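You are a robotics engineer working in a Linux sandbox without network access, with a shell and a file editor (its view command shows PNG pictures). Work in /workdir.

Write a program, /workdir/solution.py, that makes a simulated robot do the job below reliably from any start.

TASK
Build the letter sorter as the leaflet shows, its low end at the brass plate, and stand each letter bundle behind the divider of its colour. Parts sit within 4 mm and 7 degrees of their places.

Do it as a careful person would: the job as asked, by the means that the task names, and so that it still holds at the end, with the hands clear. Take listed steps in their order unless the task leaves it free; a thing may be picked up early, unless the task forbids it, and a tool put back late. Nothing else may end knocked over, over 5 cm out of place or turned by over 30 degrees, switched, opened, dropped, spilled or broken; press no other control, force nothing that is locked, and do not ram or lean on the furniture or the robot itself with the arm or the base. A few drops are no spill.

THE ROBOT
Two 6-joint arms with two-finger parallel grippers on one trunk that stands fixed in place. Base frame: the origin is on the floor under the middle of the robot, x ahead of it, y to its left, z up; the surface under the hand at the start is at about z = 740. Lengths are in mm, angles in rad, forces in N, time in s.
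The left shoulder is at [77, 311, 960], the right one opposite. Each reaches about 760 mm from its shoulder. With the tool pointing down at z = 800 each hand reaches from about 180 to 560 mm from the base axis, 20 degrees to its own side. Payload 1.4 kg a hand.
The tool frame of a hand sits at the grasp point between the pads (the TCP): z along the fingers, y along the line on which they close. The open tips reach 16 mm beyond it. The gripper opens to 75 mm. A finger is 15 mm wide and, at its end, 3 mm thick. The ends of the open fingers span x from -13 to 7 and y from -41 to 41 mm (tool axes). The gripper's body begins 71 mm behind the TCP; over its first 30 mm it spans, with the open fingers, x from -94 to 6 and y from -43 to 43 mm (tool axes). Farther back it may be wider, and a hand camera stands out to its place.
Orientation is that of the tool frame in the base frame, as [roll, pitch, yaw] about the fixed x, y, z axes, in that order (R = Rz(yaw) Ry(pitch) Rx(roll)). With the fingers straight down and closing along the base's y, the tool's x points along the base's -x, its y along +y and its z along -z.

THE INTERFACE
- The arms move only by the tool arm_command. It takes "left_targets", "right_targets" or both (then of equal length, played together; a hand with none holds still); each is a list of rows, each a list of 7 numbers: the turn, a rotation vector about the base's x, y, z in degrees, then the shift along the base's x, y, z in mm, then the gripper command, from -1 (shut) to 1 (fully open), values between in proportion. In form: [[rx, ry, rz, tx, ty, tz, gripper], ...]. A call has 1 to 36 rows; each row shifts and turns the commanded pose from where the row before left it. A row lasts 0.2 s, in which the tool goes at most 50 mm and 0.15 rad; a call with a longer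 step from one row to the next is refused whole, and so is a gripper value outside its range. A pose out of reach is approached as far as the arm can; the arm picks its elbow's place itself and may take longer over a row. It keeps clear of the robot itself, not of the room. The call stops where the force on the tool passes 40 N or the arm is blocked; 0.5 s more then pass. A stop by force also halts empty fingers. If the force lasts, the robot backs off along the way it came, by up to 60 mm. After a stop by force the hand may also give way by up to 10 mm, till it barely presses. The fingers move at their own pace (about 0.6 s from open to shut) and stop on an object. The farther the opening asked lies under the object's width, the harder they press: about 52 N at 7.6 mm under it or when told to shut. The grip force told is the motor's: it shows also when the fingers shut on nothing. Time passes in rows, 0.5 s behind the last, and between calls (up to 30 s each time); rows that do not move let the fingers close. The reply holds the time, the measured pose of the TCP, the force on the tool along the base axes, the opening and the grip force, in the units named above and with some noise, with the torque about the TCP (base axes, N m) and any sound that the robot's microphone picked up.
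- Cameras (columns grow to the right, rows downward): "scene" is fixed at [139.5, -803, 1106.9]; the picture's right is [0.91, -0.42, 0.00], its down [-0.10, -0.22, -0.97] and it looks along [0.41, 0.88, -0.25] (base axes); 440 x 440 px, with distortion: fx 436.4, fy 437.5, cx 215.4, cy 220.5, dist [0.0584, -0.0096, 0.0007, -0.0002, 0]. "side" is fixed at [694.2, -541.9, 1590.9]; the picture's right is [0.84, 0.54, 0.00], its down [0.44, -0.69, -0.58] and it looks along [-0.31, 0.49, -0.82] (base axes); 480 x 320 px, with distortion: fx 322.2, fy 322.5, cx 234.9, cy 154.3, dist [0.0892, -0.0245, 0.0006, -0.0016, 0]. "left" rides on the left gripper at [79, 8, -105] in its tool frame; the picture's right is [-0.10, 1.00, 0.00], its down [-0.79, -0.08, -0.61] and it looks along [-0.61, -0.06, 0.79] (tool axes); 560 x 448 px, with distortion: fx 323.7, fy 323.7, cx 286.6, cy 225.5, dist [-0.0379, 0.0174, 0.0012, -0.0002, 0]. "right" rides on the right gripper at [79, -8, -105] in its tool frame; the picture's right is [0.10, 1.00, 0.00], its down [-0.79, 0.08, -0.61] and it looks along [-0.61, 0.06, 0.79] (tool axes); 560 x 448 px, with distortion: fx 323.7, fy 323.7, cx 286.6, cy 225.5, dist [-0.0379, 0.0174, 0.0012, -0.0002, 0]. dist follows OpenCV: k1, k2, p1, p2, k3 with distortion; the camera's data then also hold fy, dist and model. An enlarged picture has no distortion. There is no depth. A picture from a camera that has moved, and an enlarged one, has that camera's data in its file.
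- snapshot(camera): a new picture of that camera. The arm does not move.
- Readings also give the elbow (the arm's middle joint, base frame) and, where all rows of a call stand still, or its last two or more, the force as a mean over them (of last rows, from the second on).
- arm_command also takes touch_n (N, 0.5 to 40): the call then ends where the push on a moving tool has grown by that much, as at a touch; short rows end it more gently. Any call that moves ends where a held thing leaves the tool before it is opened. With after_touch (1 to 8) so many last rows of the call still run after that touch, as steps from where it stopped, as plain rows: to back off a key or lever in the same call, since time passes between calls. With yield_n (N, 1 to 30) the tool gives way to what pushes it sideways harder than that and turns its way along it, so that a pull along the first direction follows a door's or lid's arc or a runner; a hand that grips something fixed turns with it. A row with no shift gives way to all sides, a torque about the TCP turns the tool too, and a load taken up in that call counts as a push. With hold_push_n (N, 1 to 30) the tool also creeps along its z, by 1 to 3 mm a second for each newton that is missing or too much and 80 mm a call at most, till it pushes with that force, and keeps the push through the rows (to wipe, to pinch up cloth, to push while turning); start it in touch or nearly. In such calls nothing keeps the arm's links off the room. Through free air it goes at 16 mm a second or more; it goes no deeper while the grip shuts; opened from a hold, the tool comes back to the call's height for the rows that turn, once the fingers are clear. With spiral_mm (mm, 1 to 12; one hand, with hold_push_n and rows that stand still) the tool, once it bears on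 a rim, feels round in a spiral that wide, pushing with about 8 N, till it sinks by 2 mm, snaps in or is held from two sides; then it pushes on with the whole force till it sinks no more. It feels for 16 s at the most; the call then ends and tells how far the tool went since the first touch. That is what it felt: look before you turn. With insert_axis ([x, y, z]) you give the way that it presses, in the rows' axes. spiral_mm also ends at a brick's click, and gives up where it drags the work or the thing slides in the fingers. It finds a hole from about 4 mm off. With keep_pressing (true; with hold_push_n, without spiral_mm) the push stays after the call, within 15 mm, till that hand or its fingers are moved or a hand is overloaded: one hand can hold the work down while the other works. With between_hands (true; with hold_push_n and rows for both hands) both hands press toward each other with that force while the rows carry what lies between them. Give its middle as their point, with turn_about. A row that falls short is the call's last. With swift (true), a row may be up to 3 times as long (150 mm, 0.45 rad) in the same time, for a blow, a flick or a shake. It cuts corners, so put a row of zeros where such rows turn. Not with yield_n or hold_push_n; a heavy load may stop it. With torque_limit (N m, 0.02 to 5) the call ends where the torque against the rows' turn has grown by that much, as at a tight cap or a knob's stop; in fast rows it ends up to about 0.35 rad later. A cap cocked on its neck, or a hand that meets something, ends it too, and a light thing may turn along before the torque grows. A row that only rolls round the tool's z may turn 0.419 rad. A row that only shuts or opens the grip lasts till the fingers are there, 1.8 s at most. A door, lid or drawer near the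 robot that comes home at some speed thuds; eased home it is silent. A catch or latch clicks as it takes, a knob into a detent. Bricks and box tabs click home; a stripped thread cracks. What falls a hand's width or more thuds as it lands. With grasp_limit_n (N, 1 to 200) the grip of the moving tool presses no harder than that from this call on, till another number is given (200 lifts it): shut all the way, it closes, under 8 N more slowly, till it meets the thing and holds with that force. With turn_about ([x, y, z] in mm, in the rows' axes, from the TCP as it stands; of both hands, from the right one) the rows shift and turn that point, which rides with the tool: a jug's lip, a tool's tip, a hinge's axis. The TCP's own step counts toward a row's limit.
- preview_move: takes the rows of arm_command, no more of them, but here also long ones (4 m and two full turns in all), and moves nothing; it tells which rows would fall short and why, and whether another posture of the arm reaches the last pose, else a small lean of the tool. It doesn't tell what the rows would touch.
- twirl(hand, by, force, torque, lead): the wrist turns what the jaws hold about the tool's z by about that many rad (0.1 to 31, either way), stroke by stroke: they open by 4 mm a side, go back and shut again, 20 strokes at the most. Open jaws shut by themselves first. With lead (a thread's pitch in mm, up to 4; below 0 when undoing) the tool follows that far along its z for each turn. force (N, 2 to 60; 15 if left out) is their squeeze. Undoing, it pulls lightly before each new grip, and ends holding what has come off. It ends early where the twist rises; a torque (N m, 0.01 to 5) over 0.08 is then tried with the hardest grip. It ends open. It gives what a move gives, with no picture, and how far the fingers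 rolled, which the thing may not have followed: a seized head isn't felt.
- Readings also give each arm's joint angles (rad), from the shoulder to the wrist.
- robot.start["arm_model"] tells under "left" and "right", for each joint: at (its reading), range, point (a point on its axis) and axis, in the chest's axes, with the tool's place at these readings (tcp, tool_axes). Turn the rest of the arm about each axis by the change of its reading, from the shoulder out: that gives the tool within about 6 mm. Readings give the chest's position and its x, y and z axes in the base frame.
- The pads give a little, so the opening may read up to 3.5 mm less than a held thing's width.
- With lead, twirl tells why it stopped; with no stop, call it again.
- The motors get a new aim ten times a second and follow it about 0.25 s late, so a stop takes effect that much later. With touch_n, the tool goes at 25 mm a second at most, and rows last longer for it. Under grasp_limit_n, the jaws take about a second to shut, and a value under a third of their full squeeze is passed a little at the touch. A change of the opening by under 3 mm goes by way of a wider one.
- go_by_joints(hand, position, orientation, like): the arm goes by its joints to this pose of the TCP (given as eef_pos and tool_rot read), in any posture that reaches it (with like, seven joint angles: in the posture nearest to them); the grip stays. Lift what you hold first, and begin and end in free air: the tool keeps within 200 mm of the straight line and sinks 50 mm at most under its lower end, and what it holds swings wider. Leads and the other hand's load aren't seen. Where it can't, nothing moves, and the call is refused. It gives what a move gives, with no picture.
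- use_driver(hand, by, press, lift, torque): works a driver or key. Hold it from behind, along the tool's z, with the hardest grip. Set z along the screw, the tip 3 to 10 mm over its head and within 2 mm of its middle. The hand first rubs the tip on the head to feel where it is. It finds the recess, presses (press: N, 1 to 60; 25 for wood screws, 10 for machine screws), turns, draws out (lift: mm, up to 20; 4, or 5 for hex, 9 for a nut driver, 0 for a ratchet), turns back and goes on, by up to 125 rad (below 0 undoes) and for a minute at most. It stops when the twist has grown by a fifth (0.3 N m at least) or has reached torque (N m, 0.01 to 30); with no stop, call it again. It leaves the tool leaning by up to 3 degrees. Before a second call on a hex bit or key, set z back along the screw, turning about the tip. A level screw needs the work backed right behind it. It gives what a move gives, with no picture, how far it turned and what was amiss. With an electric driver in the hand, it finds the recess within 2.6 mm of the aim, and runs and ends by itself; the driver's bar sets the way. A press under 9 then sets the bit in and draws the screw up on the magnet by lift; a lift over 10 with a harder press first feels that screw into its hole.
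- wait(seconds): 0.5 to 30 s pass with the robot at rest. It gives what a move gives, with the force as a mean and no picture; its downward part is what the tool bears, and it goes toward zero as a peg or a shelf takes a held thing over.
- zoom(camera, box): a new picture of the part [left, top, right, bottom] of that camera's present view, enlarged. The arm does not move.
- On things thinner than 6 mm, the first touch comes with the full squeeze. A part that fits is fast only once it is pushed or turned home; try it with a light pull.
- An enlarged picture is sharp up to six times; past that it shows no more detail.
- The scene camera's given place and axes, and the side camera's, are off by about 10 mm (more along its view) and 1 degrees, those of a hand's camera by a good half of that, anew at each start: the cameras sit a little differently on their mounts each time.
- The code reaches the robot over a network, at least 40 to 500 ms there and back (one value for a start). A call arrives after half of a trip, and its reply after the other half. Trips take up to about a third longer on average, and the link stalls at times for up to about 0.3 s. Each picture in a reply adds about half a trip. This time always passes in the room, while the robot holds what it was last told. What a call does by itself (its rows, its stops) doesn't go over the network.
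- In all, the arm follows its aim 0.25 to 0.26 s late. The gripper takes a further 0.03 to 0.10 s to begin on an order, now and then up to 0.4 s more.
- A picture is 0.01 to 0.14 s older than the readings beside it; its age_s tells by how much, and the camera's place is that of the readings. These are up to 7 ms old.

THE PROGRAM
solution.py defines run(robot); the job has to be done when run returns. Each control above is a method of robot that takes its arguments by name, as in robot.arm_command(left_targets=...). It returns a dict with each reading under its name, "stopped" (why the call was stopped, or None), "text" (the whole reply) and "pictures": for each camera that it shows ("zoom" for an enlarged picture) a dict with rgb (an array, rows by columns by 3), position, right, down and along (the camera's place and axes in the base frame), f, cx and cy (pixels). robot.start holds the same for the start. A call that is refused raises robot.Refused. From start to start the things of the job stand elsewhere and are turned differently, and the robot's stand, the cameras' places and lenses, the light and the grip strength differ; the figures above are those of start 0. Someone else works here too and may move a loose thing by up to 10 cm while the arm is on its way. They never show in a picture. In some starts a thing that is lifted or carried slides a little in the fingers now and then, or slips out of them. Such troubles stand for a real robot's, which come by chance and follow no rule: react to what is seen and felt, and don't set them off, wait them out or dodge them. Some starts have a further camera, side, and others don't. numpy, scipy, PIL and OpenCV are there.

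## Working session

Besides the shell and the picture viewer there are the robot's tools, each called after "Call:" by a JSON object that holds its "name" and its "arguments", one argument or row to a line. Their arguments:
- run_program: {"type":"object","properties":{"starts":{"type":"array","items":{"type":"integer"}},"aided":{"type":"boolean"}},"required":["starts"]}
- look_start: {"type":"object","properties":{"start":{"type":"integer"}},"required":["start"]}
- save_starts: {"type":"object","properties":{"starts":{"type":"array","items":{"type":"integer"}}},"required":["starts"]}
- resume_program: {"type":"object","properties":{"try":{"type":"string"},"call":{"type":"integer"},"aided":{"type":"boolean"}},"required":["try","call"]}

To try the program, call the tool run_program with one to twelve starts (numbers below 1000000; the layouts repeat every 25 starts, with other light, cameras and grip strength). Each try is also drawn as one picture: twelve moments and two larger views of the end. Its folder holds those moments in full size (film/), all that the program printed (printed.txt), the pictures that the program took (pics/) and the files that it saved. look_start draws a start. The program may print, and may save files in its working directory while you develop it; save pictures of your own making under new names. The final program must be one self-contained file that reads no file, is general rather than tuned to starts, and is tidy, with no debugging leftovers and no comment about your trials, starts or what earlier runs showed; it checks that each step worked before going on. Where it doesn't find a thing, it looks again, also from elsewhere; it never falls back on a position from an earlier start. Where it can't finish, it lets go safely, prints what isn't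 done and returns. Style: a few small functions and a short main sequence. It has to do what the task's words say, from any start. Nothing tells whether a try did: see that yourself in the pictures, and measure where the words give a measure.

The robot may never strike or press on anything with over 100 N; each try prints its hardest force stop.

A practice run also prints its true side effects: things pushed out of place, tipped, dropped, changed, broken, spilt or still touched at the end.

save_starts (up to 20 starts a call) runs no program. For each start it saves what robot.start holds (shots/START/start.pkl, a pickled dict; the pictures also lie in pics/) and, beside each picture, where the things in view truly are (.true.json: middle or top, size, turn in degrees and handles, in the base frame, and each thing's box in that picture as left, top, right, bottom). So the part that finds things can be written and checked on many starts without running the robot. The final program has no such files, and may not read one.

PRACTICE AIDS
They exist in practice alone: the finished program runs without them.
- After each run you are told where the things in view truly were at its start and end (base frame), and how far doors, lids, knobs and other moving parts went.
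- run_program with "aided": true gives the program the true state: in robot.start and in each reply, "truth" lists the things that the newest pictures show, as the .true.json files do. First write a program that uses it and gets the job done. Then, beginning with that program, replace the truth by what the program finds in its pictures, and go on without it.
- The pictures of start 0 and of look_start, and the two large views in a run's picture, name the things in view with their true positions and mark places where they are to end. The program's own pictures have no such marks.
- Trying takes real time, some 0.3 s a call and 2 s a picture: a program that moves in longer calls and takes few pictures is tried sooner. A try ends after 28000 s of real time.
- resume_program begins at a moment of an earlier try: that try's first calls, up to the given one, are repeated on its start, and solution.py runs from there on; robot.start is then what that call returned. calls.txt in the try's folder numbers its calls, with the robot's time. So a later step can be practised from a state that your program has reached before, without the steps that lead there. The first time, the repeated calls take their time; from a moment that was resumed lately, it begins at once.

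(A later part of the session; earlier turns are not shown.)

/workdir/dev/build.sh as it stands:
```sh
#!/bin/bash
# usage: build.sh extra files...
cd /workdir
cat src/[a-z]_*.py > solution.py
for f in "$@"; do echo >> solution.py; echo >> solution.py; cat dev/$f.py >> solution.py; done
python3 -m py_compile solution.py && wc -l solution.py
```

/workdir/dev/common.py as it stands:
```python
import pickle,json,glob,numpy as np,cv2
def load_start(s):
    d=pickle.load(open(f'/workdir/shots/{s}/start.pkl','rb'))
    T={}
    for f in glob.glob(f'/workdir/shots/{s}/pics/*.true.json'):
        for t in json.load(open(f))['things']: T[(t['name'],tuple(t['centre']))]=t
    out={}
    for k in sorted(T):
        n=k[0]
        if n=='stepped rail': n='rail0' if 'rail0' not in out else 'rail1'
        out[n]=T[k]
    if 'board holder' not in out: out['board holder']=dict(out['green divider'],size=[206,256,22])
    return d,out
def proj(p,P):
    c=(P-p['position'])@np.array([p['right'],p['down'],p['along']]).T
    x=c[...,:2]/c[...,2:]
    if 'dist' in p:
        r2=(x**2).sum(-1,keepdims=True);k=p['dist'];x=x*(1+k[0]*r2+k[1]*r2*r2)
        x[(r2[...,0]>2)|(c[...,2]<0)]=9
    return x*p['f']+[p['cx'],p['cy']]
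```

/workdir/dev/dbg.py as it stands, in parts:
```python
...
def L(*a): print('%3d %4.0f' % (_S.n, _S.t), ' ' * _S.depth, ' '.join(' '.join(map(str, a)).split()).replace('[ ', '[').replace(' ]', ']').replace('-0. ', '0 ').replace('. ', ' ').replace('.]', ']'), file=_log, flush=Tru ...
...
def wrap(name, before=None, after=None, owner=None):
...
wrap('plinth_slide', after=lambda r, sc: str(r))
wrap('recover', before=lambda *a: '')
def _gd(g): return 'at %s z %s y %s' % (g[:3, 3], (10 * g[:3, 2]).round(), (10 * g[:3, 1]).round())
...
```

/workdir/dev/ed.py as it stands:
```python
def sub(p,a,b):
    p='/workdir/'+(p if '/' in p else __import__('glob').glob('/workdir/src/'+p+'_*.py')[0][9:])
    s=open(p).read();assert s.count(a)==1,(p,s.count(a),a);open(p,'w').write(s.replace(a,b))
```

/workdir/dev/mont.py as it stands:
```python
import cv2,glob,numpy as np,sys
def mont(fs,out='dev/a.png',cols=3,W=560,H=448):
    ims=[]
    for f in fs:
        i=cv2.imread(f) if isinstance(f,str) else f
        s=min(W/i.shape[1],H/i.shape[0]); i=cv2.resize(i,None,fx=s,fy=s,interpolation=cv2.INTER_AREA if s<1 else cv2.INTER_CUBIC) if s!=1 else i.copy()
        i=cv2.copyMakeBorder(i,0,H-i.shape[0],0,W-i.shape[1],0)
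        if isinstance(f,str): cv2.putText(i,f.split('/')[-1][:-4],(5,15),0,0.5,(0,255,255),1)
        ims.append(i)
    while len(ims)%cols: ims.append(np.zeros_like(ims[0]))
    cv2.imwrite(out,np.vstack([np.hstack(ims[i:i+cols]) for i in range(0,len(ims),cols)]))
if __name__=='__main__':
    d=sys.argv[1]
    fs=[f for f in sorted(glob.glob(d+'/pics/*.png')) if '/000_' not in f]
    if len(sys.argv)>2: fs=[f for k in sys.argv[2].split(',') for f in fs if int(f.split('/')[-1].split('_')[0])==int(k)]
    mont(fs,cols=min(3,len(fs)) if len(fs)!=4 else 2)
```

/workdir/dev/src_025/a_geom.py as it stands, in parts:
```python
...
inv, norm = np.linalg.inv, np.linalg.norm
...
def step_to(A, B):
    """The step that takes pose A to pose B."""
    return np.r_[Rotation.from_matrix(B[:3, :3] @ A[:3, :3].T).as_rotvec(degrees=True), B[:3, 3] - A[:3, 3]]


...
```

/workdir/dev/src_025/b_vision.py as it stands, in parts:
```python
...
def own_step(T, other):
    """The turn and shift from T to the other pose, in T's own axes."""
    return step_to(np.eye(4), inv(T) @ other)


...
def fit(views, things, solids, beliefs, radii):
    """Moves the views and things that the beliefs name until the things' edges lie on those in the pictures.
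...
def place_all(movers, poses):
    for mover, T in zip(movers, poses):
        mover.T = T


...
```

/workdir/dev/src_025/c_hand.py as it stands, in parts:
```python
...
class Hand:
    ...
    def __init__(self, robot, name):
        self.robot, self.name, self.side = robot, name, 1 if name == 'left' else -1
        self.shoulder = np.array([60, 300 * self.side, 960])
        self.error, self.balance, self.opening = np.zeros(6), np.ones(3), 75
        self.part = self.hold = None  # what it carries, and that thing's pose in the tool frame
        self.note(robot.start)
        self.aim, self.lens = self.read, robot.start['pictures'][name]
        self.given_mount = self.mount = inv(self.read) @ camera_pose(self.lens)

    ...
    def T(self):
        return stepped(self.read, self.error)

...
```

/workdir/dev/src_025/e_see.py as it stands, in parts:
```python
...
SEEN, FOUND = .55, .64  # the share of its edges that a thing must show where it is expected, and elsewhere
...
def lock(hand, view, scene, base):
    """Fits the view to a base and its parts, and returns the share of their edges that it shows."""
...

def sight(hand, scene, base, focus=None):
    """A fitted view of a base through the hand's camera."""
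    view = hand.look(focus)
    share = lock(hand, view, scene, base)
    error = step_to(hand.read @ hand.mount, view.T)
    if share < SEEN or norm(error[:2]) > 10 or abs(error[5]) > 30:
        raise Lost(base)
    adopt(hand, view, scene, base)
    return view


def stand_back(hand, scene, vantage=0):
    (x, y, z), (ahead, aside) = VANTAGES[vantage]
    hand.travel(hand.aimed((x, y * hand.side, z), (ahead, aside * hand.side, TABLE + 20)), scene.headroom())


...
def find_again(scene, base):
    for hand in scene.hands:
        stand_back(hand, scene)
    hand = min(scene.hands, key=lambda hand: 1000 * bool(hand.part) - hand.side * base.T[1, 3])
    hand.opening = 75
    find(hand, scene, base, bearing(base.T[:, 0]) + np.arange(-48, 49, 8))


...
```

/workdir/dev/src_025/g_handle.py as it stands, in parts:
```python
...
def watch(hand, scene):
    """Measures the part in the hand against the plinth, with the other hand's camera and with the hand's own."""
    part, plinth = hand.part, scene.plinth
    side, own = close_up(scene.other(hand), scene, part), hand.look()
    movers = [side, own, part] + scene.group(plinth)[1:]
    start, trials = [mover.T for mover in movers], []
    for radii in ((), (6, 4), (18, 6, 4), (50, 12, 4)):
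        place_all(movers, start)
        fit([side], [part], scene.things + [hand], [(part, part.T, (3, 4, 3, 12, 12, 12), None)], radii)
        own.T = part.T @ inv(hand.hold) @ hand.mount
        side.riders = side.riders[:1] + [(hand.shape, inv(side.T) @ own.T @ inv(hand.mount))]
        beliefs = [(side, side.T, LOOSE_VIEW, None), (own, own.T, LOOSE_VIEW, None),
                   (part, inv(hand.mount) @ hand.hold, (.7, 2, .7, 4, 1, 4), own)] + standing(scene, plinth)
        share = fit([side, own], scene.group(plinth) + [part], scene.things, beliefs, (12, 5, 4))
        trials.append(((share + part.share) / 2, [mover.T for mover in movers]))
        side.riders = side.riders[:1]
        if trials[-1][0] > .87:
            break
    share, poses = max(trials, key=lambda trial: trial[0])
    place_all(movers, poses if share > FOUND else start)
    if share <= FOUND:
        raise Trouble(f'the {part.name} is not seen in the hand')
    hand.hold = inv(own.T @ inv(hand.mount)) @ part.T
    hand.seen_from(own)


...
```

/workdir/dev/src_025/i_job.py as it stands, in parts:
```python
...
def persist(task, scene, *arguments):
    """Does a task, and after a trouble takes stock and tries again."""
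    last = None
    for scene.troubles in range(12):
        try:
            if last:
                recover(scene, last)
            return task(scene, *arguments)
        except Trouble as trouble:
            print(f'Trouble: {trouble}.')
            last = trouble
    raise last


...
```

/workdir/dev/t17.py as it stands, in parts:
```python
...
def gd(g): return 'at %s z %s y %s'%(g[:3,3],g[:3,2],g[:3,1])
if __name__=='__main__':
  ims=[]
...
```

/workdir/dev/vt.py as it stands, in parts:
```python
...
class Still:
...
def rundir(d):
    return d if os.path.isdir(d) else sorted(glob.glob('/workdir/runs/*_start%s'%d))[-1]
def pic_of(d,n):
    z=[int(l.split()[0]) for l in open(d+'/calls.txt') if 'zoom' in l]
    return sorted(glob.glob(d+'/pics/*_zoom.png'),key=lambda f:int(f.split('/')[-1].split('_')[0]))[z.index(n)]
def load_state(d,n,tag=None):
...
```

View /workdir/dev/a.png

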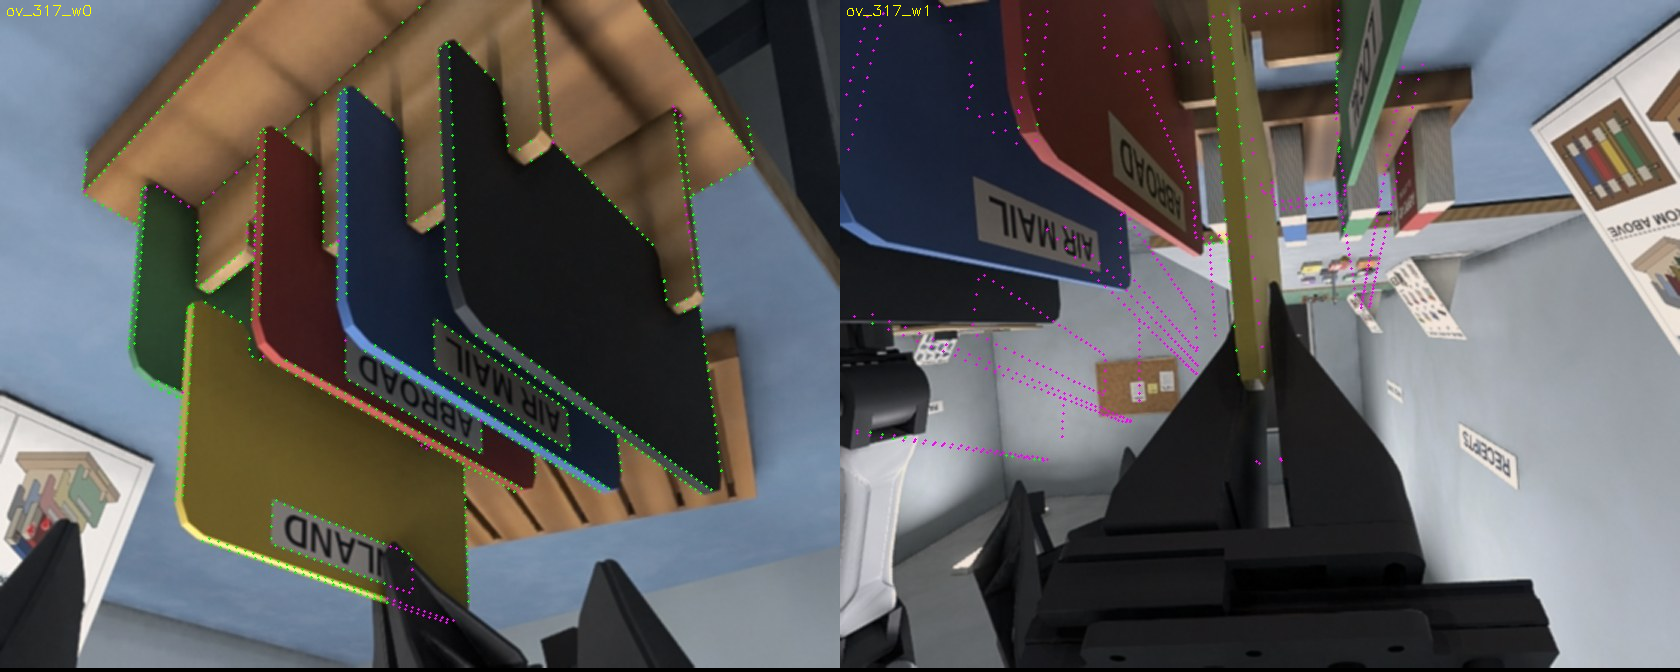

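```bash
cd /workdir; python3 - <<'E'
import sys; sys.path.insert(0,'dev')
from ed import sub
sub('g','''    for radii in ((), (6, 4), (18, 6, 4), (50, 12, 4)):
        place_all(movers, start)
        fit([side], [part], scene.things + [hand], [(part, part.T, (3, 4, 3, 12, 12, 12), None)], radii)
        own.T = part.T @ inv(hand.hold) @ hand.mount
''','''    for radii, slid in (((), 0), ((6, 4), 0), ((18, 6, 4), 0), ((50, 12, 4), 0), ((70, 16, 4), 1)):
        place_all(movers, start)
        fit([side], [part], scene.things + [hand], [(part, part.T, (3, 4 + 6 * slid, 3, 12, 12, 12), None)], radii)
        if slid:
            lock(hand, own, scene, plinth)
        else:
            own.T = part.T @ inv(hand.hold) @ hand.mount
''')
sub('g','''(part, inv(hand.mount) @ hand.hold, (.7, 2''','''(part, inv(own.T) @ part.T, (.7, 2''')
sub('g','''        trials.append(((share + part.share) / 2, [mover.T for mover in movers]))''','''        trials.append(((share + part.share) / 2 * credible(hand, own), [mover.T for mover in movers]))''')
sub('e','''def sight(hand, scene, base, focus=None):''','''def credible(hand, view):
    """Whether a fitted view has the hand's tilt and height anywhere near its readings."""
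    error = step_to(hand.read @ hand.mount, view.T)
    return norm(error[:2]) < 10 and abs(error[5]) < 30


def sight(hand, scene, base, focus=None):''')
sub('e','''    share = lock(hand, view, scene, base)
    error = step_to(hand.read @ hand.mount, view.T)
    if share < SEEN or norm(error[:2]) > 10 or abs(error[5]) > 30:
''','''    if lock(hand, view, scene, base) < SEEN or not credible(hand, view):
''')
sub('e','''    for hand in scene.hands:
        stand_back(hand, scene)
    hand = min(''','''    for hand in scene.hands:
        stand_back(hand, scene)
        hand.error = np.zeros(6)
    hand = min(''')
E
cat > dev/t22.py <<'E'
from vt import *
# replay watch from the state saved at the side sight just before it
def replay(d,n,verbose=True):
    global close_up
    sc,(side,),S,by=load_state(d,n-1,'s')
    for t in sc.parts: t.place=S['place'][t.name]
    hand=[h for h in sc.hands if h.part][0];H=S['hands'][hand.name];hand.given_mount=H['given_mount'];hand.lens=dict(hand.lens,**H['lens'])
    hand.robot=Still(0,pic_of(d,n));hand.part.T=hand.T@hand.hold
    import vt
    vt.close_up=lambda *a:side
    hold=hand.hold;t=time.time()
    try: vt.watch(hand,sc);print(n,'%.2f'%hand.part.share,'hold',own_step(hold,hand.hold),'err',hand.error,'%.1fs'%(time.time()-t))
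    except Trouble as e: print(n,e)
if __name__=='__main__':
    for n in map(int,sys.argv[2].split(',')): replay('/workdir/runs/'+sys.argv[1],n)
E
cd dev; python3 t22.py 026_start48 291,296,301,306,311; grep -h ' watch ' ../runs/026_start*/log.txt | grep -v '!!' | awk '$5<.72' | cut -c1-150 | head -30
```

```text
291 0.81 hold [ -0.22 -23.81   0.07  21.42   0.26 -28.93] err [-0.51 -0.53  0.59 -0.87  2.72 -0.42] 3.7s
296 0.82 hold [ -0.18 -23.77   0.02  21.13   0.37 -29.18] err [-0.48 -0.63  0.28 -1.2   1.23 -0.09] 4.2s
301 0.78 hold [ -0.13 -23.77   0.11  21.78   0.27 -29.34] err [-0.46 -0.62  0.21 -1.95  0.73 -0.22] 4.0s
306 0.81 hold [ -0.2  -23.82   0.09  21.36   0.27 -29.12] err [-0.47 -0.6   0.35 -0.6   1.61 -0.24] 3.5s
311 0.87 hold [ -0.2  -23.83   0.07  21.22   0.31 -29.35] err [-0.46 -0.66  0.33 -2.6   1.78  0.19] 3.4s
224  472    watch 0.74 0.53 off [-0.1 0.1 0 0.1 -0.1 -0.3] hold [0 -0.5 -0.6 3 0.1 -1] err [0.4 0.3 -0.3] yaw -0.0 tilt 0
135  332    watch 0.84 0.62 off [0.1 0 -0.4 -1.5 2.1 45.5] hold [0 0.6 -0.2 -0.6 0 2.3] err [-1.1 0.3 1.5] yaw -0.4 tilt 0
138  336    watch 0.85 0.65 off [-0.1 0 0 0.1 -0.6 45.1] hold [0 0.6 -0.2 -0.7 0.1 2.3] err [-2 0.4 1.1] yaw 0.0 tilt 0
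141  342    watch 0.71 0.61 off [0.1 0.1 0.1 1.2 -0.1 1.6] hold [0.1 0.8 -0.3 -1 0.3 2.3] err [-1.7 0.6 1.6] yaw 0.1 tilt 0
311  687    watch 0.79 0.55 off [-5.5 -17.8 2 20.7 3.4 142.1] hold [2.1 -0.4 0.4 -2.3 1.4 3.4] err [1.2 -2.4 -0.3] yaw 0.9 tilt 18
314  694    watch 0.88 0.62 off [-0.6 0 -1.9 -6.3 5.6 67.8] hold [2.8 -1.7 0.9 0.4 0.9 3.3] err [0.3 -1.1 -0.2] yaw 0.1 tilt 1
317  700    watch 0.87 0.62 off [0.5 0.2 -0.6 -0.4 0.4 65.9] hold [2.7 -2.8 1.2 -0.2 0.4 6.6] err [-0.6 -1 -0.1] yaw 0.4 tilt 0
320  706    watch 0.87 0.64 off [-0.2 -0.1 0.2 0.2 0.3 46] hold [2.9 -1.7 1.4 -0.3 0.2 7.3] err [-1.2 0.5 1] yaw 0.2 tilt 0
```

```bash
cd /workdir; for s in 39 40; do grep -v -e ' grip ' -e ' sight ' runs/026_start$s/log.txt | grep -B7 -A9 '!! put' | cut -c1-170 | head -48; echo; done
```

```text
127  286    watch 0.80 0.89 off [0.3 2.1 -1.1 -6.2 -8.6 52.8] hold [0.2 -0.2 -0.5 0.9 -0.2 0.8] err [0.1 0.2 0.8] yaw -0.1 tilt 2
128  290    follow l 3 -> [483.6 72.7 945.2] lag [-0.2 -0.2 0.5 0.2 -0.8 1.4] F [1 0 -0]
130  290    watch 0.82 0.89 off [-0.3 0.2 -0.4 -1.5 -0.6 62.3] hold [0.6 -0.4 -0.5 0.5 0.2 4] err [-0.8 1.1 0.3] yaw 0.6 tilt 0
131  294    follow l 2 -> [484.2 71.9 924.1] lag [-0.1 -0.2 0.1 -0.3 -1.3 0.9] F [1 0 0]
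133  294    watch 0.79 0.88 off [0.1 -0.1 0.3 -0.6 0.5 46.2] hold [0.7 -0.4 -0.6 1.3 -0.2 4.2] err [0.2 -0.1 0.2] yaw 0.3 tilt 0
134  300    follow l 3 -> [483.9 70 877.9] lag [0.1 -0.1 0 0 0.9 -1.9] F [-2 1 1]
136  300    watch 0.63 0.84 off [-0.1 0 0.6 -1.3 2.8 -1] hold [0.9 -0.4 -0.6 -0.1 0.1 3.1] err [-2.5 2.1 -1] yaw 0.6 tilt 0
136  300    !! put the black divider has not gone in
136  300   !! build the black divider has not gone in
136  300  recover
136  300  build black divider
136  300   plinth_slide None
137  312   follow r 4 -> [309.6 -137.5 1033] lag [0 0.2 0.1 -0.6 0.4 -0.4] F [-1 1 -0]
138  312   put black divider
139  314    follow l 6 -> [488.3 69.9 934.5] lag [0.3 0 -0.3 -1 0.2 -1] F [-2 1 -1]
141  314    watch 0.69 0.86 off [0.1 -0.6 -0.3 3.9 1.9 57.6] hold [0.5 -0.6 -0.9 2.3 -1 5.8] err [0.5 -1.1 1.6] yaw -0.3 tilt 1
142  318    follow l 2 -> [486.1 71.5 939.9] lag [-0.3 -0.2 0.2 1.3 0.2 1.9] F [-3 0 -1]
144  318    watch 0.71 0.88 off [-0.1 0.1 -0.4 1.3 -1.5 63] hold [0.6 -0.7 -0.9 2.6 -1 6.6] err [1.1 -1 2] yaw -0.4 tilt 0
145  322    follow l 2 -> [487.4 71 921] lag [-0.4 -0.6 0.5 0.9 0.6 2] F [2 -1 0]
147  322    watch 0.71 0.85 off [-0.5 0.1 -0.5 2.2 -1.1 45.2] hold [0.4 -0.8 -1 3.6 -0.8 7.8] err [1.1 -1.4 2.2] yaw -0.5 tilt 1
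148  325    follow l 2 -> [486.4 72.8 920] lag [-0.6 -0.3 0.5 1.4 0.4 2.2] F [2 -2 -0]
150  325    watch 0.67 0.87 off [0 0.2 -0.1 -1 0.7 43.9] hold [0.4 -0.8 -1.1 3 -1.4 6.8] err [1.1 -1.7 1.9] yaw -0.1 tilt 1
151  331    follow l 3 -> [486.7 66.1 887] lag [2.4 -0.5 0.4 2.4 6.3 -11.7] F [-3 4 12]
153  331    watch 0.74 0.85 off [1.1 -3.3 0.6 6 3.9 17.1] hold [1.1 -0.5 -1 2 0.1 5.2] err [-0.5 -0.1 1] yaw -0.4 tilt 3
153  331    !! put the black divider has not gone in
153  331   !! build the black divider has not gone in
153  331  recover
153  331  build black divider
153  331   plinth_slide None
154  343   follow r 4 -> [284.4 -142.2 1036.1] lag [-0.1 -0.1 -0.2 -0.3 -0.4 -0.1] F [0 0 0]
155  343   put black divider
157  343    watch 0.71 0.87 off [0.6 -3 1.1 4.3 6.9 15.5] hold [1.3 -0.6 -0.9 0.5 0.2 6.3] err [-1.9 2.4 -0.5] yaw 0.1 tilt 3
158  349    follow l 5 -> [483.8 78.1 927.5] lag [-0.4 -0.3 0.2 1.4 -0.5 2] F [2 -1 0]
160  349    watch 0.63 0.83 off [-0.4 3 -0.4 -8 -5.1 47] hold [0.7 -0.8 -0.9 2.2 -1 7.2] err [0.6 -0.6 0.9] yaw -0.4 tilt 3

 81  213    watch 0.90 0.87 off [0.2 -0.2 0.2 0.3 0.5 46.4] hold [0.7 -0.2 -0.6 0.3 0 3] err [-0.2 0.5 0.4] yaw 0.2 tilt 0
 82  216    follow l 3 -> [335.1 27.7 805.6] lag [-0.2 0.5 -0.6 -0.7 -0.9 -0.9] F [-1 0 0]
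 84  216    watch 0.88 0.89 off [0.1 -0.5 0 -0.8 1.7 20.6] hold [0.8 -0.4 -0.7 0.3 0.1 3.1] err [-0.6 0.2 -0.4] yaw 0.0 tilt 0
 85  218    follow l 2 -> [335.1 26.3 804.5] lag [-0.2 0.3 -0.2 0.4 -0.8 -0.1] F [-1 1 0]
 87  218    watch 0.89 0.87 off [-0.5 0.3 -0.3 -1.4 -0.3 18.6] hold [0.4 -0.2 -0.7 0.2 -0.3 2.8] err [-1.1 1.1 -0.4] yaw -0.3 tilt 0
 88  221    follow l 2 -> [335.2 26.1 794.9] lag [0 -0.2 0.1 0.8 -0.9 -12.6] F [-3 3 28]
 90  221    watch 0.91 0.91 off [-0.1 -0.1 -0.2 0.2 -1.3 13.9] hold [0.7 -0.4 -0.7 0.2 0 3.4] err [-0.7 0.3 -0.1] yaw -0.2 tilt 0
 90  221    !! put the first rail has not gone in
 90  221   !! build the first rail has not gone in
 90  221  recover
 90  221  build first rail
 90  221   plinth_slide None
 91  231   follow r 3 -> [247.6 -209 998.2] lag [-0.1 0.1 0 0.5 0.5 -0.8] F [-1 0 -1]
 92  231   put first rail
 94  231    watch 0.87 0.89 off [-0.4 -0.1 -0.2 1.1 -2.3 13.9] hold [0.7 -0.4 -0.7 0.2 0 3.3] err [-0.7 0.1 -0.1] yaw -0.2 tilt 1
 95  234    follow l 4 -> [337.1 25.8 818.5] lag [0.5 0 -0.1 -0.1 1.7 -0.9] F [0 -1 -0]
 97  234    watch 0.88 0.90 off [-0.1 0.2 0.2 -1.5 0.4 29.3] hold [0.5 -0.4 -0.7 0.3 -0.2 3] err [-0.5 0 0.3] yaw 0.2 tilt 1
```

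```bash
cd /workdir; python3 - <<'E'
import sys; sys.path.insert(0,'dev')
from ed import sub
sub('i','''    except Trouble as trouble:
        print(f'Giving up: {trouble}.')''','''    except Exception as trouble:  # whatever it was, the hands must still let go
        print(f'Giving up: {trouble}.')''')
sub('dev/dbg.py','''wrap('recover', before''','''def persist(task, scene, *a, _p=persist):
    try: return _p(task, scene, *a)
    except Trouble: raise
    except Exception: L(_tb.format_exc()); raise
wrap('recover', before''')
E
dev/build.sh dbg
```

```text
1822 solution.py
```

Call:
{"name": "run_program", "arguments": {
  "starts": [50,54,55,56,57,58,67,69,70,71,72,73],
  "aided": true
}}

```text
start 50: the program ran to its end; ended at 1465 s after 632 calls; force stops 0; side effects: none; picture: runs/027_start50/film.png
truly, at the start (base frame, mm): sorter plinth middle [486.0, -50.0, 752.0], turned 90.0 degrees; stepped rail middle [595.0, 212.0, 797.0], turned -84.0 degrees; stepped rail middle [632.0, 216.0, 797.0], turned -84.0 degrees; green divider middle [521.0, 205.0, 794.0], turned -84.0 degrees; yellow divider middle [411.0, 194.0, 794.0], turned -84.0 degrees; red divider middle [558.0, 209.0, 794.0], turned -84.0 degrees; blue divider middle [448.0, 198.0, 794.0], turned -84.0 degrees; black divider middle [484.0, 201.0, 794.0], turned -84.0 degrees; green letter bundle middle [551.0, -312.0, 793.0], turned -109.0 degrees; yellow letter bundle middle [441.0, -274.0, 793.0], turned -109.0 degrees; red letter bundle middle [606.0, -331.0, 793.0], turned -109.0 degrees; blue letter bundle middle [496.0, -293.0, 793.0], turned -109.0 degrees; board holder middle [521.0, 205.0, 751.0], turned -84.0 degrees; letter holder middle [523.0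, -302.0, 753.0], turned -109.0 degrees
truly, at the end (base frame, mm): sorter plinth middle [406.0, -45.0, 752.0], turned 100.0 degrees; stepped rail middle [397.0, 4.0, 799.0], turned -170.0 degrees; stepped rail middle [414.0, -94.0, 799.0], turned -170.0 degrees; green divider middle [484.0, -31.0, 812.0], turned 100.0 degrees; yellow divider middle [445.0, -37.0, 826.0], turned -80.0 degrees; red divider middle [406.0, -45.0, 840.0], turned 100.0 degrees; blue divider middle [366.0, -52.0, 854.0], turned 100.0 degrees; black divider middle [327.0, -59.0, 868.0], turned 100.0 degrees; green letter bundle middle [464.0, -34.0, 851.0], turned -80.0 degrees; yellow letter bundle middle [423.0, -40.0, 865.0], turned 100.0 degrees; red letter bundle middle [385.0, -48.0, 879.0], turned -80.0 degrees; blue letter bundle middle [345.0, -55.0, 893.0], turned 100.0 degrees; board holder middle [518.0, 229.0, 751.0], turned -85.0 degrees; letter holder middle [530.0, -302.0, 753.0], turned -109.0 degrees
Trouble: the first rail has not gone in.
Trouble: the first rail has not gone in.
DROP 184 [('second rail', array([502., 205., 835.]))] stopped in row 10 
Trouble: the left hand was stopped in row 10 (left hand): the held thing left the tool.
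DROP 503 [('blue bundle', array([ 464., -274.,  847.]))] stopped in row 8 (
Trouble: the right hand was stopped in row 8 (right hand): the held thing left the tool.
The sorter is built and filled.
calls 632 t 1464.8 cpu 478

start 54: the program ran to its end; ended at 1057 s after 504 calls; force stops 0; side effects: none; picture: runs/027_start54/film.png
truly, at the start (base frame, mm): sorter plinth middle [503.0, -69.0, 752.0], turned -85.0 degrees; stepped rail middle [549.0, 176.0, 797.0], turned -99.0 degrees; stepped rail middle [586.0, 170.0, 797.0], turned -99.0 degrees; green divider middle [476.0, 188.0, 794.0], turned -99.0 degrees; yellow divider middle [366.0, 205.0, 794.0], turned -99.0 degrees; red divider middle [513.0, 182.0, 794.0], turned -99.0 degrees; blue divider middle [403.0, 199.0, 794.0], turned -99.0 degrees; black divider middle [439.0, 193.0, 794.0], turned -99.0 degrees; green letter bundle middle [523.0, -321.0, 793.0], turned -88.0 degrees; yellow letter bundle middle [407.0, -325.0, 793.0], turned -88.0 degrees; red letter bundle middle [581.0, -318.0, 793.0], turned -88.0 degrees; blue letter bundle middle [465.0, -323.0, 793.0], turned -88.0 degrees; letter holder middle [494.0, -322.0, 753.0], turned -88.0 degrees; board holder middle [476.0, 188.0, 751.0], turned -99.0 degrees
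truly, at the end (base frame, mm): sorter plinth middle [390.0, -28.0, 752.0], turned -95.0 degrees; stepped rail middle [386.0, -78.0, 799.0], turned -4.0 degrees; stepped rail middle [394.0, 22.0, 799.0], turned -4.0 degrees; green divider middle [310.0, -22.0, 812.0], turned -95.0 degrees; yellow divider middle [350.0, -25.0, 826.0], turned -94.0 degrees; red divider middle [390.0, -28.0, 840.0], turned -95.0 degrees; blue divider middle [430.0, -31.0, 854.0], turned -94.0 degrees; black divider middle [470.0, -35.0, 868.0], turned -95.0 degrees; green letter bundle middle [330.0, -24.0, 851.0], turned -94.0 degrees; yellow letter bundle middle [370.0, -26.0, 865.0], turned -94.0 degrees; red letter bundle middle [410.0, -29.0, 879.0], turned 86.0 degrees; blue letter bundle middle [451.0, -32.0, 893.0], turned -94.0 degrees; board holder middle [456.0, 195.0, 751.0], turned -101.0 degrees; letter holder middle [512.0, -322.0, 753.0], turned -89.0 degrees
Trouble: the black divider has not gone in.
Trouble: the black divider has not gone in.
Trouble: the black divider has not gone in.
The sorter is built and filled.
calls 504 t 1057.1 cpu 359

start 55: the program ran to its end; ended at 841 s after 439 calls; force stops 0; side effects: none; picture: runs/027_start55/film.png
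truly, at the start (base frame, mm): sorter plinth middle [447.0, -93.0, 752.0], turned -98.0 degrees; stepped rail middle [562.0, 157.0, 797.0], turned -104.0 degrees; stepped rail middle [598.0, 148.0, 797.0], turned -104.0 degrees; green divider middle [490.0, 174.0, 794.0], turned -104.0 degrees; yellow divider middle [382.0, 200.0, 794.0], turned -104.0 degrees; red divider middle [526.0, 165.0, 794.0], turned -104.0 degrees; blue divider middle [418.0, 192.0, 794.0], turned -104.0 degrees; black divider middle [454.0, 183.0, 794.0], turned -104.0 degrees; green letter bundle middle [554.0, -312.0, 793.0], turned -86.0 degrees; yellow letter bundle middle [438.0, -320.0, 793.0], turned -86.0 degrees; red letter bundle middle [612.0, -307.0, 793.0], turned -86.0 degrees; blue letter bundle middle [496.0, -316.0, 793.0], turned -86.0 degrees; letter holder middle [525.0, -314.0, 753.0], turned -86.0 degrees; board holder middle [490.0, 174.0, 751.0], turned -104.0 degrees
truly, at the end (base frame, mm): sorter plinth middle [401.0, -50.0, 752.0], turned -98.0 degrees; stepped rail middle [394.0, -99.0, 799.0], turned -9.0 degrees; stepped rail middle [409.0, 0.0, 799.0], turned -8.0 degrees; green divider middle [322.0, -38.0, 812.0], turned -99.0 degrees; yellow divider middle [362.0, -44.0, 826.0], turned -98.0 degrees; red divider middle [401.0, -50.0, 840.0], turned -98.0 degrees; blue divider middle [441.0, -56.0, 854.0], turned -98.0 degrees; black divider middle [482.0, -62.0, 868.0], turned -98.0 degrees; green letter bundle middle [341.0, -40.0, 851.0], turned -98.0 degrees; yellow letter bundle middle [381.0, -48.0, 865.0], turned -99.0 degrees; red letter bundle middle [421.0, -52.0, 879.0], turned 81.0 degrees; blue letter bundle middle [461.0, -58.0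, 893.0], turned -98.0 degrees; board holder middle [497.0, 178.0, 751.0], turned -105.0 degrees; letter holder middle [530.0, -314.0, 753.0], turned -87.0 degrees
Trouble: the second rail has not gone in.
The sorter is built and filled.
calls 439 t 840.5 cpu 241

start 56: the program ran to its end; ended at 803 s after 388 calls; force stops 0; side effects: none; picture: runs/027_start56/film.png
truly, at the start (base frame, mm): sorter plinth middle [442.0, -72.0, 752.0], turned -88.0 degrees; stepped rail middle [606.0, 155.0, 797.0], turned -97.0 degrees; stepped rail middle [642.0, 151.0, 797.0], turned -97.0 degrees; green divider middle [532.0, 165.0, 794.0], turned -97.0 degrees; yellow divider middle [422.0, 179.0, 794.0], turned -97.0 degrees; red divider middle [569.0, 160.0, 794.0], turned -97.0 degrees; blue divider middle [459.0, 174.0, 794.0], turned -97.0 degrees; black divider middle [496.0, 170.0, 794.0], turned -97.0 degrees; green letter bundle middle [491.0, -310.0, 793.0], turned -107.0 degrees; yellow letter bundle middle [380.0, -276.0, 793.0], turned -107.0 degrees; red letter bundle middle [546.0, -328.0, 793.0], turned -107.0 degrees; blue letter bundle middle [435.0, -293.0, 793.0], turned -107.0 degrees; letter holder middle [463.0, -302.0, 753.0], turned -107.0 degrees; board holder middle [532.0, 165.0, 751.0], turned -97.0 degrees
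truly, at the end (base frame, mm): sorter plinth middle [403.0, -43.0, 752.0], turned -98.0 degrees; stepped rail middle [396.0, -93.0, 799.0], turned -8.0 degrees; stepped rail middle [410.0, 7.0, 799.0], turned -8.0 degrees; green divider middle [323.0, -32.0, 812.0], turned -98.0 degrees; yellow divider middle [363.0, -38.0, 826.0], turned -98.0 degrees; red divider middle [403.0, -43.0, 840.0], turned -98.0 degrees; blue divider middle [442.0, -49.0, 854.0], turned -98.0 degrees; black divider middle [482.0, -54.0, 868.0], turned -98.0 degrees; green letter bundle middle [343.0, -36.0, 851.0], turned -98.0 degrees; yellow letter bundle middle [384.0, -40.0, 865.0], turned -98.0 degrees; red letter bundle middle [421.0, -46.0, 879.0], turned -97.0 degrees; blue letter bundle middle [464.0, -52.0, 893.0], turned -98.0 degrees; letter holder middle [463.0, -302.0, 753.0], turned -107.0 degrees; board holder middle [530.0, 168.0, 751.0], turned -97.0 degrees
The sorter is built and filled.
calls 388 t 803.0 cpu 238

start 57: the program ran to its end; ended at 732 s after 377 calls; force stops 0; side effects: none; picture: runs/027_start57/film.png
truly, at the start (base frame, mm): sorter plinth middle [504.0, -29.0, 752.0], turned -95.0 degrees; stepped rail middle [526.0, 211.0, 797.0], turned -88.0 degrees; stepped rail middle [563.0, 212.0, 797.0], turned -88.0 degrees; green divider middle [452.0, 209.0, 794.0], turned -88.0 degrees; yellow divider middle [341.0, 206.0, 794.0], turned -88.0 degrees; red divider middle [489.0, 210.0, 794.0], turned -88.0 degrees; blue divider middle [378.0, 207.0, 794.0], turned -88.0 degrees; black divider middle [415.0, 208.0, 794.0], turned -88.0 degrees; green letter bundle middle [568.0, -279.0, 793.0], turned -104.0 degrees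; yellow letter bundle middle [455.0, -252.0, 793.0], turned -104.0 degrees; red letter bundle middle [624.0, -293.0, 793.0], turned -104.0 degrees; blue letter bundle middle [512.0, -265.0, 793.0], turned -104.0 degrees; letter holder middle [540.0, -272.0, 753.0], turned -104.0 degrees; board holder middle [452.0, 209.0, 751.0], turned -88.0 degrees
truly, at the end (base frame, mm): sorter plinth middle [409.0, -21.0, 752.0], turned -96.0 degrees; stepped rail middle [404.0, -71.0, 799.0], turned -6.0 degrees; stepped rail middle [414.0, 29.0, 799.0], turned -6.0 degrees; green divider middle [329.0, -13.0, 812.0], turned -96.0 degrees; yellow divider middle [369.0, -17.0, 826.0], turned -96.0 degrees; red divider middle [409.0, -21.0, 840.0], turned -96.0 degrees; blue divider middle [449.0, -25.0, 854.0], turned -96.0 degrees; black divider middle [488.0, -30.0, 868.0], turned -96.0 degrees; green letter bundle middle [349.0, -15.0, 851.0], turned 84.0 degrees; yellow letter bundle middle [390.0, -19.0, 865.0], turned -96.0 degrees; red letter bundle middle [428.0, -22.0, 879.0], turned -96.0 degrees; blue letter bundle middle [468.0, -27.0, 893.0], turned -96.0 degrees; board holder middle [452.0, 209.0, 751.0], turned -88.0 degrees; letter holder middle [540.0, -272.0, 753.0], turned -104.0 degrees
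The sorter is built and filled.
calls 377 t 732.1 cpu 190

start 58: the program ran to its end; ended at 858 s after 440 calls; force stops 0; side effects: none; picture: runs/027_start58/film.png
truly, at the start (base frame, mm): sorter plinth middle [482.0, 7.0, 752.0], turned -89.0 degrees; stepped rail middle [540.0, 235.0, 797.0], turned -102.0 degrees; stepped rail middle [576.0, 227.0, 797.0], turned -102.0 degrees; green divider middle [468.0, 250.0, 794.0], turned -102.0 degrees; yellow divider middle [359.0, 274.0, 794.0], turned -102.0 degrees; red divider middle [504.0, 243.0, 794.0], turned -102.0 degrees; blue divider middle [395.0, 266.0, 794.0], turned -102.0 degrees; black divider middle [431.0, 258.0, 794.0], turned -102.0 degrees; green letter bundle middle [560.0, -229.0, 793.0], turned -73.0 degrees; yellow letter bundle middle [449.0, -263.0, 793.0], turned -73.0 degrees; red letter bundle middle [616.0, -213.0, 793.0], turned -73.0 degrees; blue letter bundle middle [505.0, -246.0, 793.0], turned -73.0 degrees; letter holder middle [533.0, -238.0, 753.0], turned -73.0 degrees; board holder middle [468.0, 250.0, 751.0], turned -102.0 degrees
truly, at the end (base frame, mm): sorter plinth middle [407.0, -3.0, 752.0], turned -78.0 degrees; stepped rail middle [417.0, -52.0, 799.0], turned 12.0 degrees; stepped rail middle [397.0, 46.0, 799.0], turned 12.0 degrees; green divider middle [329.0, -19.0, 812.0], turned -78.0 degrees; yellow divider middle [368.0, -11.0, 826.0], turned -78.0 degrees; red divider middle [407.0, -3.0, 840.0], turned -78.0 degrees; blue divider middle [446.0, 5.0, 854.0], turned -78.0 degrees; black divider middle [487.0, 14.0, 868.0], turned 102.0 degrees; green letter bundle middle [348.0, -15.0, 851.0], turned -78.0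 degrees; yellow letter bundle middle [387.0, -7.0, 865.0], turned -78.0 degrees; red letter bundle middle [427.0, 1.0, 879.0], turned 102.0 degrees; blue letter bundle middle [465.0, 10.0, 893.0], turned 101.0 degrees; board holder middle [456.0, 253.0, 751.0], turned -102.0 degrees; letter holder middle [538.0, -234.0, 753.0], turned -74.0 degrees
The sorter is built and filled.
calls 440 t 857.6 cpu 235

start 67: the program ran to its end; ended at 891 s after 400 calls; force stops 0; side effects: none; picture: runs/027_start67/film.png
truly, at the start (base frame, mm): sorter plinth middle [523.0, -67.0, 752.0], turned -86.0 degrees; stepped rail middle [565.0, 181.0, 797.0], turned -88.0 degrees; stepped rail middle [602.0, 182.0, 797.0], turned -88.0 degrees; green divider middle [491.0, 178.0, 794.0], turned -88.0 degrees; yellow divider middle [380.0, 175.0, 794.0], turned -88.0 degrees; red divider middle [528.0, 180.0, 794.0], turned -88.0 degrees; blue divider middle [417.0, 176.0, 794.0], turned -88.0 degrees; black divider middle [454.0, 177.0, 794.0], turned -88.0 degrees; green letter bundle middle [530.0, -282.0, 793.0], turned -82.0 degrees; yellow letter bundle middle [416.0, -299.0, 793.0], turned -82.0 degrees; red letter bundle middle [588.0, -274.0, 793.0], turned -82.0 degrees; blue letter bundle middle [473.0, -290.0, 793.0], turned -82.0 degrees; letter holder middle [502.0, -286.0, 753.0], turned -82.0 degrees; board holder middle [491.0, 178.0, 751.0], turned -88.0 degrees
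truly, at the end (base frame, mm): sorter plinth middle [390.0, -57.0, 752.0], turned -85.0 degrees; stepped rail middle [394.0, -107.0, 799.0], turned 5.0 degrees; stepped rail middle [386.0, -8.0, 799.0], turned 5.0 degrees; green divider middle [311.0, -64.0, 812.0], turned -85.0 degrees; yellow divider middle [350.0, -61.0, 826.0], turned -85.0 degrees; red divider middle [390.0, -57.0, 840.0], turned -85.0 degrees; blue divider middle [430.0, -54.0, 854.0], turned -85.0 degrees; black divider middle [470.0, -51.0, 868.0], turned -85.0 degrees; green letter bundle middle [330.0, -63.0, 851.0], turned -85.0 degrees; yellow letter bundle middle [369.0, -59.0, 865.0], turned -85.0 degrees; red letter bundle middle [409.0, -54.0, 879.0], turned 95.0 degrees; blue letter bundle middle [449.0, -52.0, 893.0], turned -85.0 degrees; board holder middle [470.0, 178.0, 751.0], turned -89.0 degrees; letter holder middle [510.0, -286.0, 753.0], turned -84.0 degrees
The sorter is built and filled.
calls 400 t 890.8 cpu 258

start 69: the program ran to its end; ended at 896 s after 418 calls; force stops 0; side effects: none; picture: runs/027_start69/film.png
truly, at the start (base frame, mm): sorter plinth middle [404.0, -119.0, 752.0], turned -76.0 degrees; stepped rail middle [543.0, 176.0, 797.0], turned -95.0 degrees; stepped rail middle [580.0, 173.0, 797.0], turned -95.0 degrees; green divider middle [469.0, 183.0, 794.0], turned -95.0 degrees; yellow divider middle [358.0, 192.0, 794.0], turned -95.0 degrees; red divider middle [506.0, 179.0, 794.0], turned -95.0 degrees; blue divider middle [395.0, 189.0, 794.0], turned -95.0 degrees; black divider middle [432.0, 186.0, 794.0], turned -95.0 degrees; green letter bundle middle [446.0, -354.0, 793.0], turned -86.0 degrees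; yellow letter bundle middle [330.0, -362.0, 793.0], turned -86.0 degrees; red letter bundle middle [504.0, -351.0, 793.0], turned -86.0 degrees; blue letter bundle middle [388.0, -358.0, 793.0], turned -86.0 degrees; letter holder middle [417.0, -356.0, 753.0], turned -86.0 degrees; board holder middle [469.0, 183.0, 751.0], turned -95.0 degrees
truly, at the end (base frame, mm): sorter plinth middle [358.0, -76.0, 752.0], turned -96.0 degrees; stepped rail middle [354.0, -126.0, 799.0], turned -6.0 degrees; stepped rail middle [364.0, -26.0, 799.0], turned -6.0 degrees; green divider middle [279.0, -68.0, 812.0], turned -96.0 degrees; yellow divider middle [319.0, -72.0, 826.0], turned -96.0 degrees; red divider middle [358.0, -76.0, 840.0], turned -96.0 degrees; blue divider middle [398.0, -80.0, 854.0], turned -96.0 degrees; black divider middle [438.0, -84.0, 868.0], turned -96.0 degrees; green letter bundle middle [299.0, -69.0, 851.0], turned -96.0 degrees; yellow letter bundle middle [339.0, -73.0, 865.0], turned -96.0 degrees; red letter bundle middle [379.0, -79.0, 879.0], turned -96.0 degrees; blue letter bundle middle [419.0, -83.0, 893.0], turned -96.0 degrees; board holder middle [477.0, 174.0, 751.0], turned -97.0 degrees; letter holder middle [417.0, -356.0, 753.0], turned -86.0 degrees
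The sorter is built and filled.
calls 418 t 896.1 cpu 275

start 70: the program ran to its end; ended at 1028 s after 480 calls; force stops 0; side effects: none; picture: runs/027_start70/film.png
truly, at the start (base frame, mm): sorter plinth middle [453.0, 6.0, 752.0], turned -172.0 degrees; stepped rail middle [583.0, 301.0, 797.0], turned -80.0 degrees; stepped rail middle [619.0, 307.0, 797.0], turned -80.0 degrees; green divider middle [510.0, 288.0, 794.0], turned -80.0 degrees; yellow divider middle [400.0, 269.0, 794.0], turned -80.0 degrees; red divider middle [546.0, 294.0, 794.0], turned -80.0 degrees; blue divider middle [437.0, 275.0, 794.0], turned -80.0 degrees; black divider middle [473.0, 282.0, 794.0], turned -80.0 degrees; green letter bundle middle [559.0, -273.0, 793.0], turned -100.0 degrees; yellow letter bundle middle [445.0, -253.0, 793.0], turned -100.0 degrees; red letter bundle middle [616.0, -284.0, 793.0], turned -100.0 degrees; blue letter bundle middle [502.0, -263.0, 793.0], turned -100.0 degrees; letter holder middle [530.0, -268.0, 753.0], turned -100.0 degrees; board holder middle [510.0, 288.0, 751.0], turned -80.0 degrees
truly, at the end (base frame, mm): sorter plinth middle [375.0, -43.0, 752.0], turned -179.0 degrees; stepped rail middle [324.0, -44.0, 799.0], turned -89.0 degrees; stepped rail middle [425.0, -43.0, 799.0], turned -89.0 degrees; green divider middle [373.0, 37.0, 812.0], turned -179.0 degrees; yellow divider middle [374.0, -3.0, 826.0], turned -179.0 degrees; red divider middle [375.0, -43.0, 840.0], turned -179.0 degrees; blue divider middle [375.0, -83.0, 854.0], turned -179.0 degrees; black divider middle [375.0, -123.0, 868.0], turned -179.0 degrees; green letter bundle middle [373.0, 18.0, 851.0],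 turned -179.0 degrees; yellow letter bundle middle [374.0, -23.0, 865.0], turned -179.0 degrees; red letter bundle middle [374.0, -63.0, 879.0], turned 1.0 degrees; blue letter bundle middle [374.0, -104.0, 893.0], turned -179.0 degrees; board holder middle [515.0, 286.0, 751.0], turned -80.0 degrees; letter holder middle [530.0, -268.0, 753.0], turned -101.0 degrees
Trouble: the left hand does not settle where it should.
The sorter is built and filled.
calls 480 t 1028.3 cpu 331

start 71: the program ran to its end; ended at 977 s after 394 calls; force stops 0; side effects: none; picture: runs/027_start71/film.png
truly, at the start (base frame, mm): sorter plinth middle [464.0, -77.0, 752.0], turned 17.0 degrees; stepped rail middle [538.0, 206.0, 797.0], turned -98.0 degrees; stepped rail middle [575.0, 201.0, 797.0], turned -98.0 degrees; green divider middle [465.0, 217.0, 794.0], turned -98.0 degrees; yellow divider middle [355.0, 233.0, 794.0], turned -98.0 degrees; red divider middle [502.0, 212.0, 794.0], turned -98.0 degrees; blue divider middle [392.0, 228.0, 794.0], turned -98.0 degrees; black divider middle [429.0, 222.0, 794.0], turned -98.0 degrees; green letter bundle middle [555.0, -315.0, 793.0], turned -85.0 degrees; yellow letter bundle middle [439.0, -324.0, 793.0], turned -85.0 degrees; red letter bundle middle [613.0, -310.0, 793.0], turned -85.0 degrees; blue letter bundle middle [497.0, -320.0, 793.0], turned -85.0 degrees; board holder middle [465.0, 217.0, 751.0], turned -98.0 degrees; letter holder middle [526.0, -317.0, 753.0], turned -85.0 degrees
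truly, at the end (base frame, mm): sorter plinth middle [394.0, -66.0, 752.0], turned 7.0 degrees; stepped rail middle [444.0, -59.0, 799.0], turned 97.0 degrees; stepped rail middle [344.0, -72.0, 799.0], turned 97.0 degrees; green divider middle [403.0, -145.0, 812.0], turned 7.0 degrees; yellow divider middle [398.0, -105.0, 826.0], turned 7.0 degrees; red divider middle [394.0, -66.0, 840.0], turned 7.0 degrees; blue divider middle [390.0, -26.0, 854.0], turned 7.0 degrees; black divider middle [385.0, 14.0, 868.0], turned 7.0 degrees; green letter bundle middle [401.0, -124.0, 851.0], turned 7.0 degrees; yellow letter bundle middle [397.0, -86.0, 865.0], turned 7.0 degrees; red letter bundle middle [392.0, -45.0, 879.0], turned 7.0 degrees; blue letter bundle middle [388.0, -6.0, 893.0], turned 7.0 degrees; board holder middle [450.0, 218.0, 751.0], turned -98.0 degrees; letter holder middle [517.0, -318.0, 753.0], turned -87.0 degrees
The sorter is built and filled.
calls 394 t 977.4 cpu 338

start 72: the program ran to its end; ended at 954 s after 378 calls; force stops 0; side effects: none; picture: runs/027_start72/film.png
truly, at the start (base frame, mm): sorter plinth middle [437.0, -21.0, 752.0], turned 1.0 degrees; stepped rail middle [536.0, 240.0, 797.0], turned -81.0 degrees; stepped rail middle [572.0, 246.0, 797.0], turned -81.0 degrees; green divider middle [463.0, 228.0, 794.0], turned -81.0 degrees; yellow divider middle [353.0, 211.0, 794.0], turned -81.0 degrees; red divider middle [499.0, 234.0, 794.0], turned -81.0 degrees; blue divider middle [390.0, 217.0, 794.0], turned -81.0 degrees; black divider middle [426.0, 222.0, 794.0], turned -81.0 degrees; green letter bundle middle [471.0, -292.0, 793.0], turned -99.0 degrees; yellow letter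 bundle middle [356.0, -273.0, 793.0], turned -99.0 degrees; red letter bundle middle [528.0, -301.0, 793.0], turned -99.0 degrees; blue letter bundle middle [413.0, -282.0, 793.0], turned -99.0 degrees; letter holder middle [442.0, -287.0, 753.0], turned -99.0 degrees; board holder middle [463.0, 228.0, 751.0], turned -81.0 degrees
truly, at the end (base frame, mm): sorter plinth middle [379.0, -21.0, 752.0], turned 0.0 degrees; stepped rail middle [428.0, -21.0, 799.0], turned 90.0 degrees; stepped rail middle [328.0, -21.0, 799.0], turned 90.0 degrees; green divider middle [379.0, -101.0, 812.0], turned 0.0 degrees; yellow divider middle [379.0, -61.0, 826.0], turned 0.0 degrees; red divider middle [378.0, -21.0, 840.0], turned 0.0 degrees; blue divider middle [379.0, 19.0, 854.0], turned 0.0 degrees; black divider middle [377.0, 61.0, 868.0], turned 0.0 degrees; green letter bundle middle [379.0, -81.0, 851.0], turned 1.0 degrees; yellow letter bundle middle [379.0, -39.0, 865.0], turned 1.0 degrees; red letter bundle middle [378.0, -1.0, 879.0], turned 1.0 degrees; blue letter bundle middle [377.0, 39.0, 893.0], turned 1.0 degrees; board holder middle [455.0, 226.0, 751.0], turned -81.0 degrees; letter holder middle [442.0, -287.0, 753.0], turned -99.0 degrees
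Trouble: the first rail has not gone in.
The sorter is built and filled.
calls 378 t 953.6 cpu 356

start 73: the program ran to its end; ended at 1125 s after 529 calls; force stops 0; side effects: none; picture: runs/027_start73/film.png
truly, at the start (base frame, mm): sorter plinth middle [589.0, -65.0, 752.0], turned 82.0 degrees; stepped rail middle [604.0, 219.0, 797.0], turned -103.0 degrees; stepped rail middle [640.0, 211.0, 797.0], turned -103.0 degrees; green divider middle [532.0, 236.0, 794.0], turned -103.0 degrees; yellow divider middle [424.0, 261.0, 794.0], turned -103.0 degrees; red divider middle [568.0, 227.0, 794.0], turned -103.0 degrees; blue divider middle [460.0, 253.0, 794.0], turned -103.0 degrees; black divider middle [496.0, 244.0, 794.0], turned -103.0 degrees; green letter bundle middle [549.0, -320.0, 793.0], turned -89.0 degrees; yellow letter bundle middle [433.0, -322.0, 793.0], turned -89.0 degrees; red letter bundle middle [607.0, -319.0, 793.0], turned -89.0 degrees; blue letter bundle middle [491.0, -321.0, 793.0], turned -89.0 degrees; letter holder middle [520.0, -321.0, 753.0], turned -89.0 degrees; board holder middle [532.0, 236.0, 751.0], turned -103.0 degrees
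truly, at the end (base frame, mm): sorter plinth middle [438.0, -60.0, 752.0], turned 89.0 degrees; stepped rail middle [439.0, -10.0, 799.0], turned 179.0 degrees; stepped rail middle [437.0, -110.0, 799.0], turned 179.0 degrees; green divider middle [518.0, -61.0, 812.0], turned 89.0 degrees; yellow divider middle [478.0, -61.0, 826.0], turned 89.0 degrees; red divider middle [438.0, -60.0, 840.0], turned 89.0 degrees; blue divider middle [399.0, -59.0, 854.0], turned 89.0 degrees; black divider middle [357.0, -59.0, 868.0], turned 89.0 degrees; green letter bundle middle [498.0, -60.0, 851.0], turned -91.0 degrees; yellow letter bundle middle [458.0, -59.0, 865.0], turned 89.0 degrees; red letter bundle middle [420.0, -60.0, 879.0], turned -92.0 degrees; blue letter bundle middle [378.0, -59.0, 893.0], turned 89.0 degrees; board holder middle [537.0, 257.0, 751.0], turned -103.0 degrees; letter holder middle [527.0, -320.0, 753.0], turned -91.0 degrees
Trouble: the black divider has not gone in.
Trouble: the black divider has not gone in.
Trouble: the black divider has not gone in.
Trouble: the black divider has not gone in.
The sorter is built and filled.
calls 529 t 1124.8 cpu 308
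```

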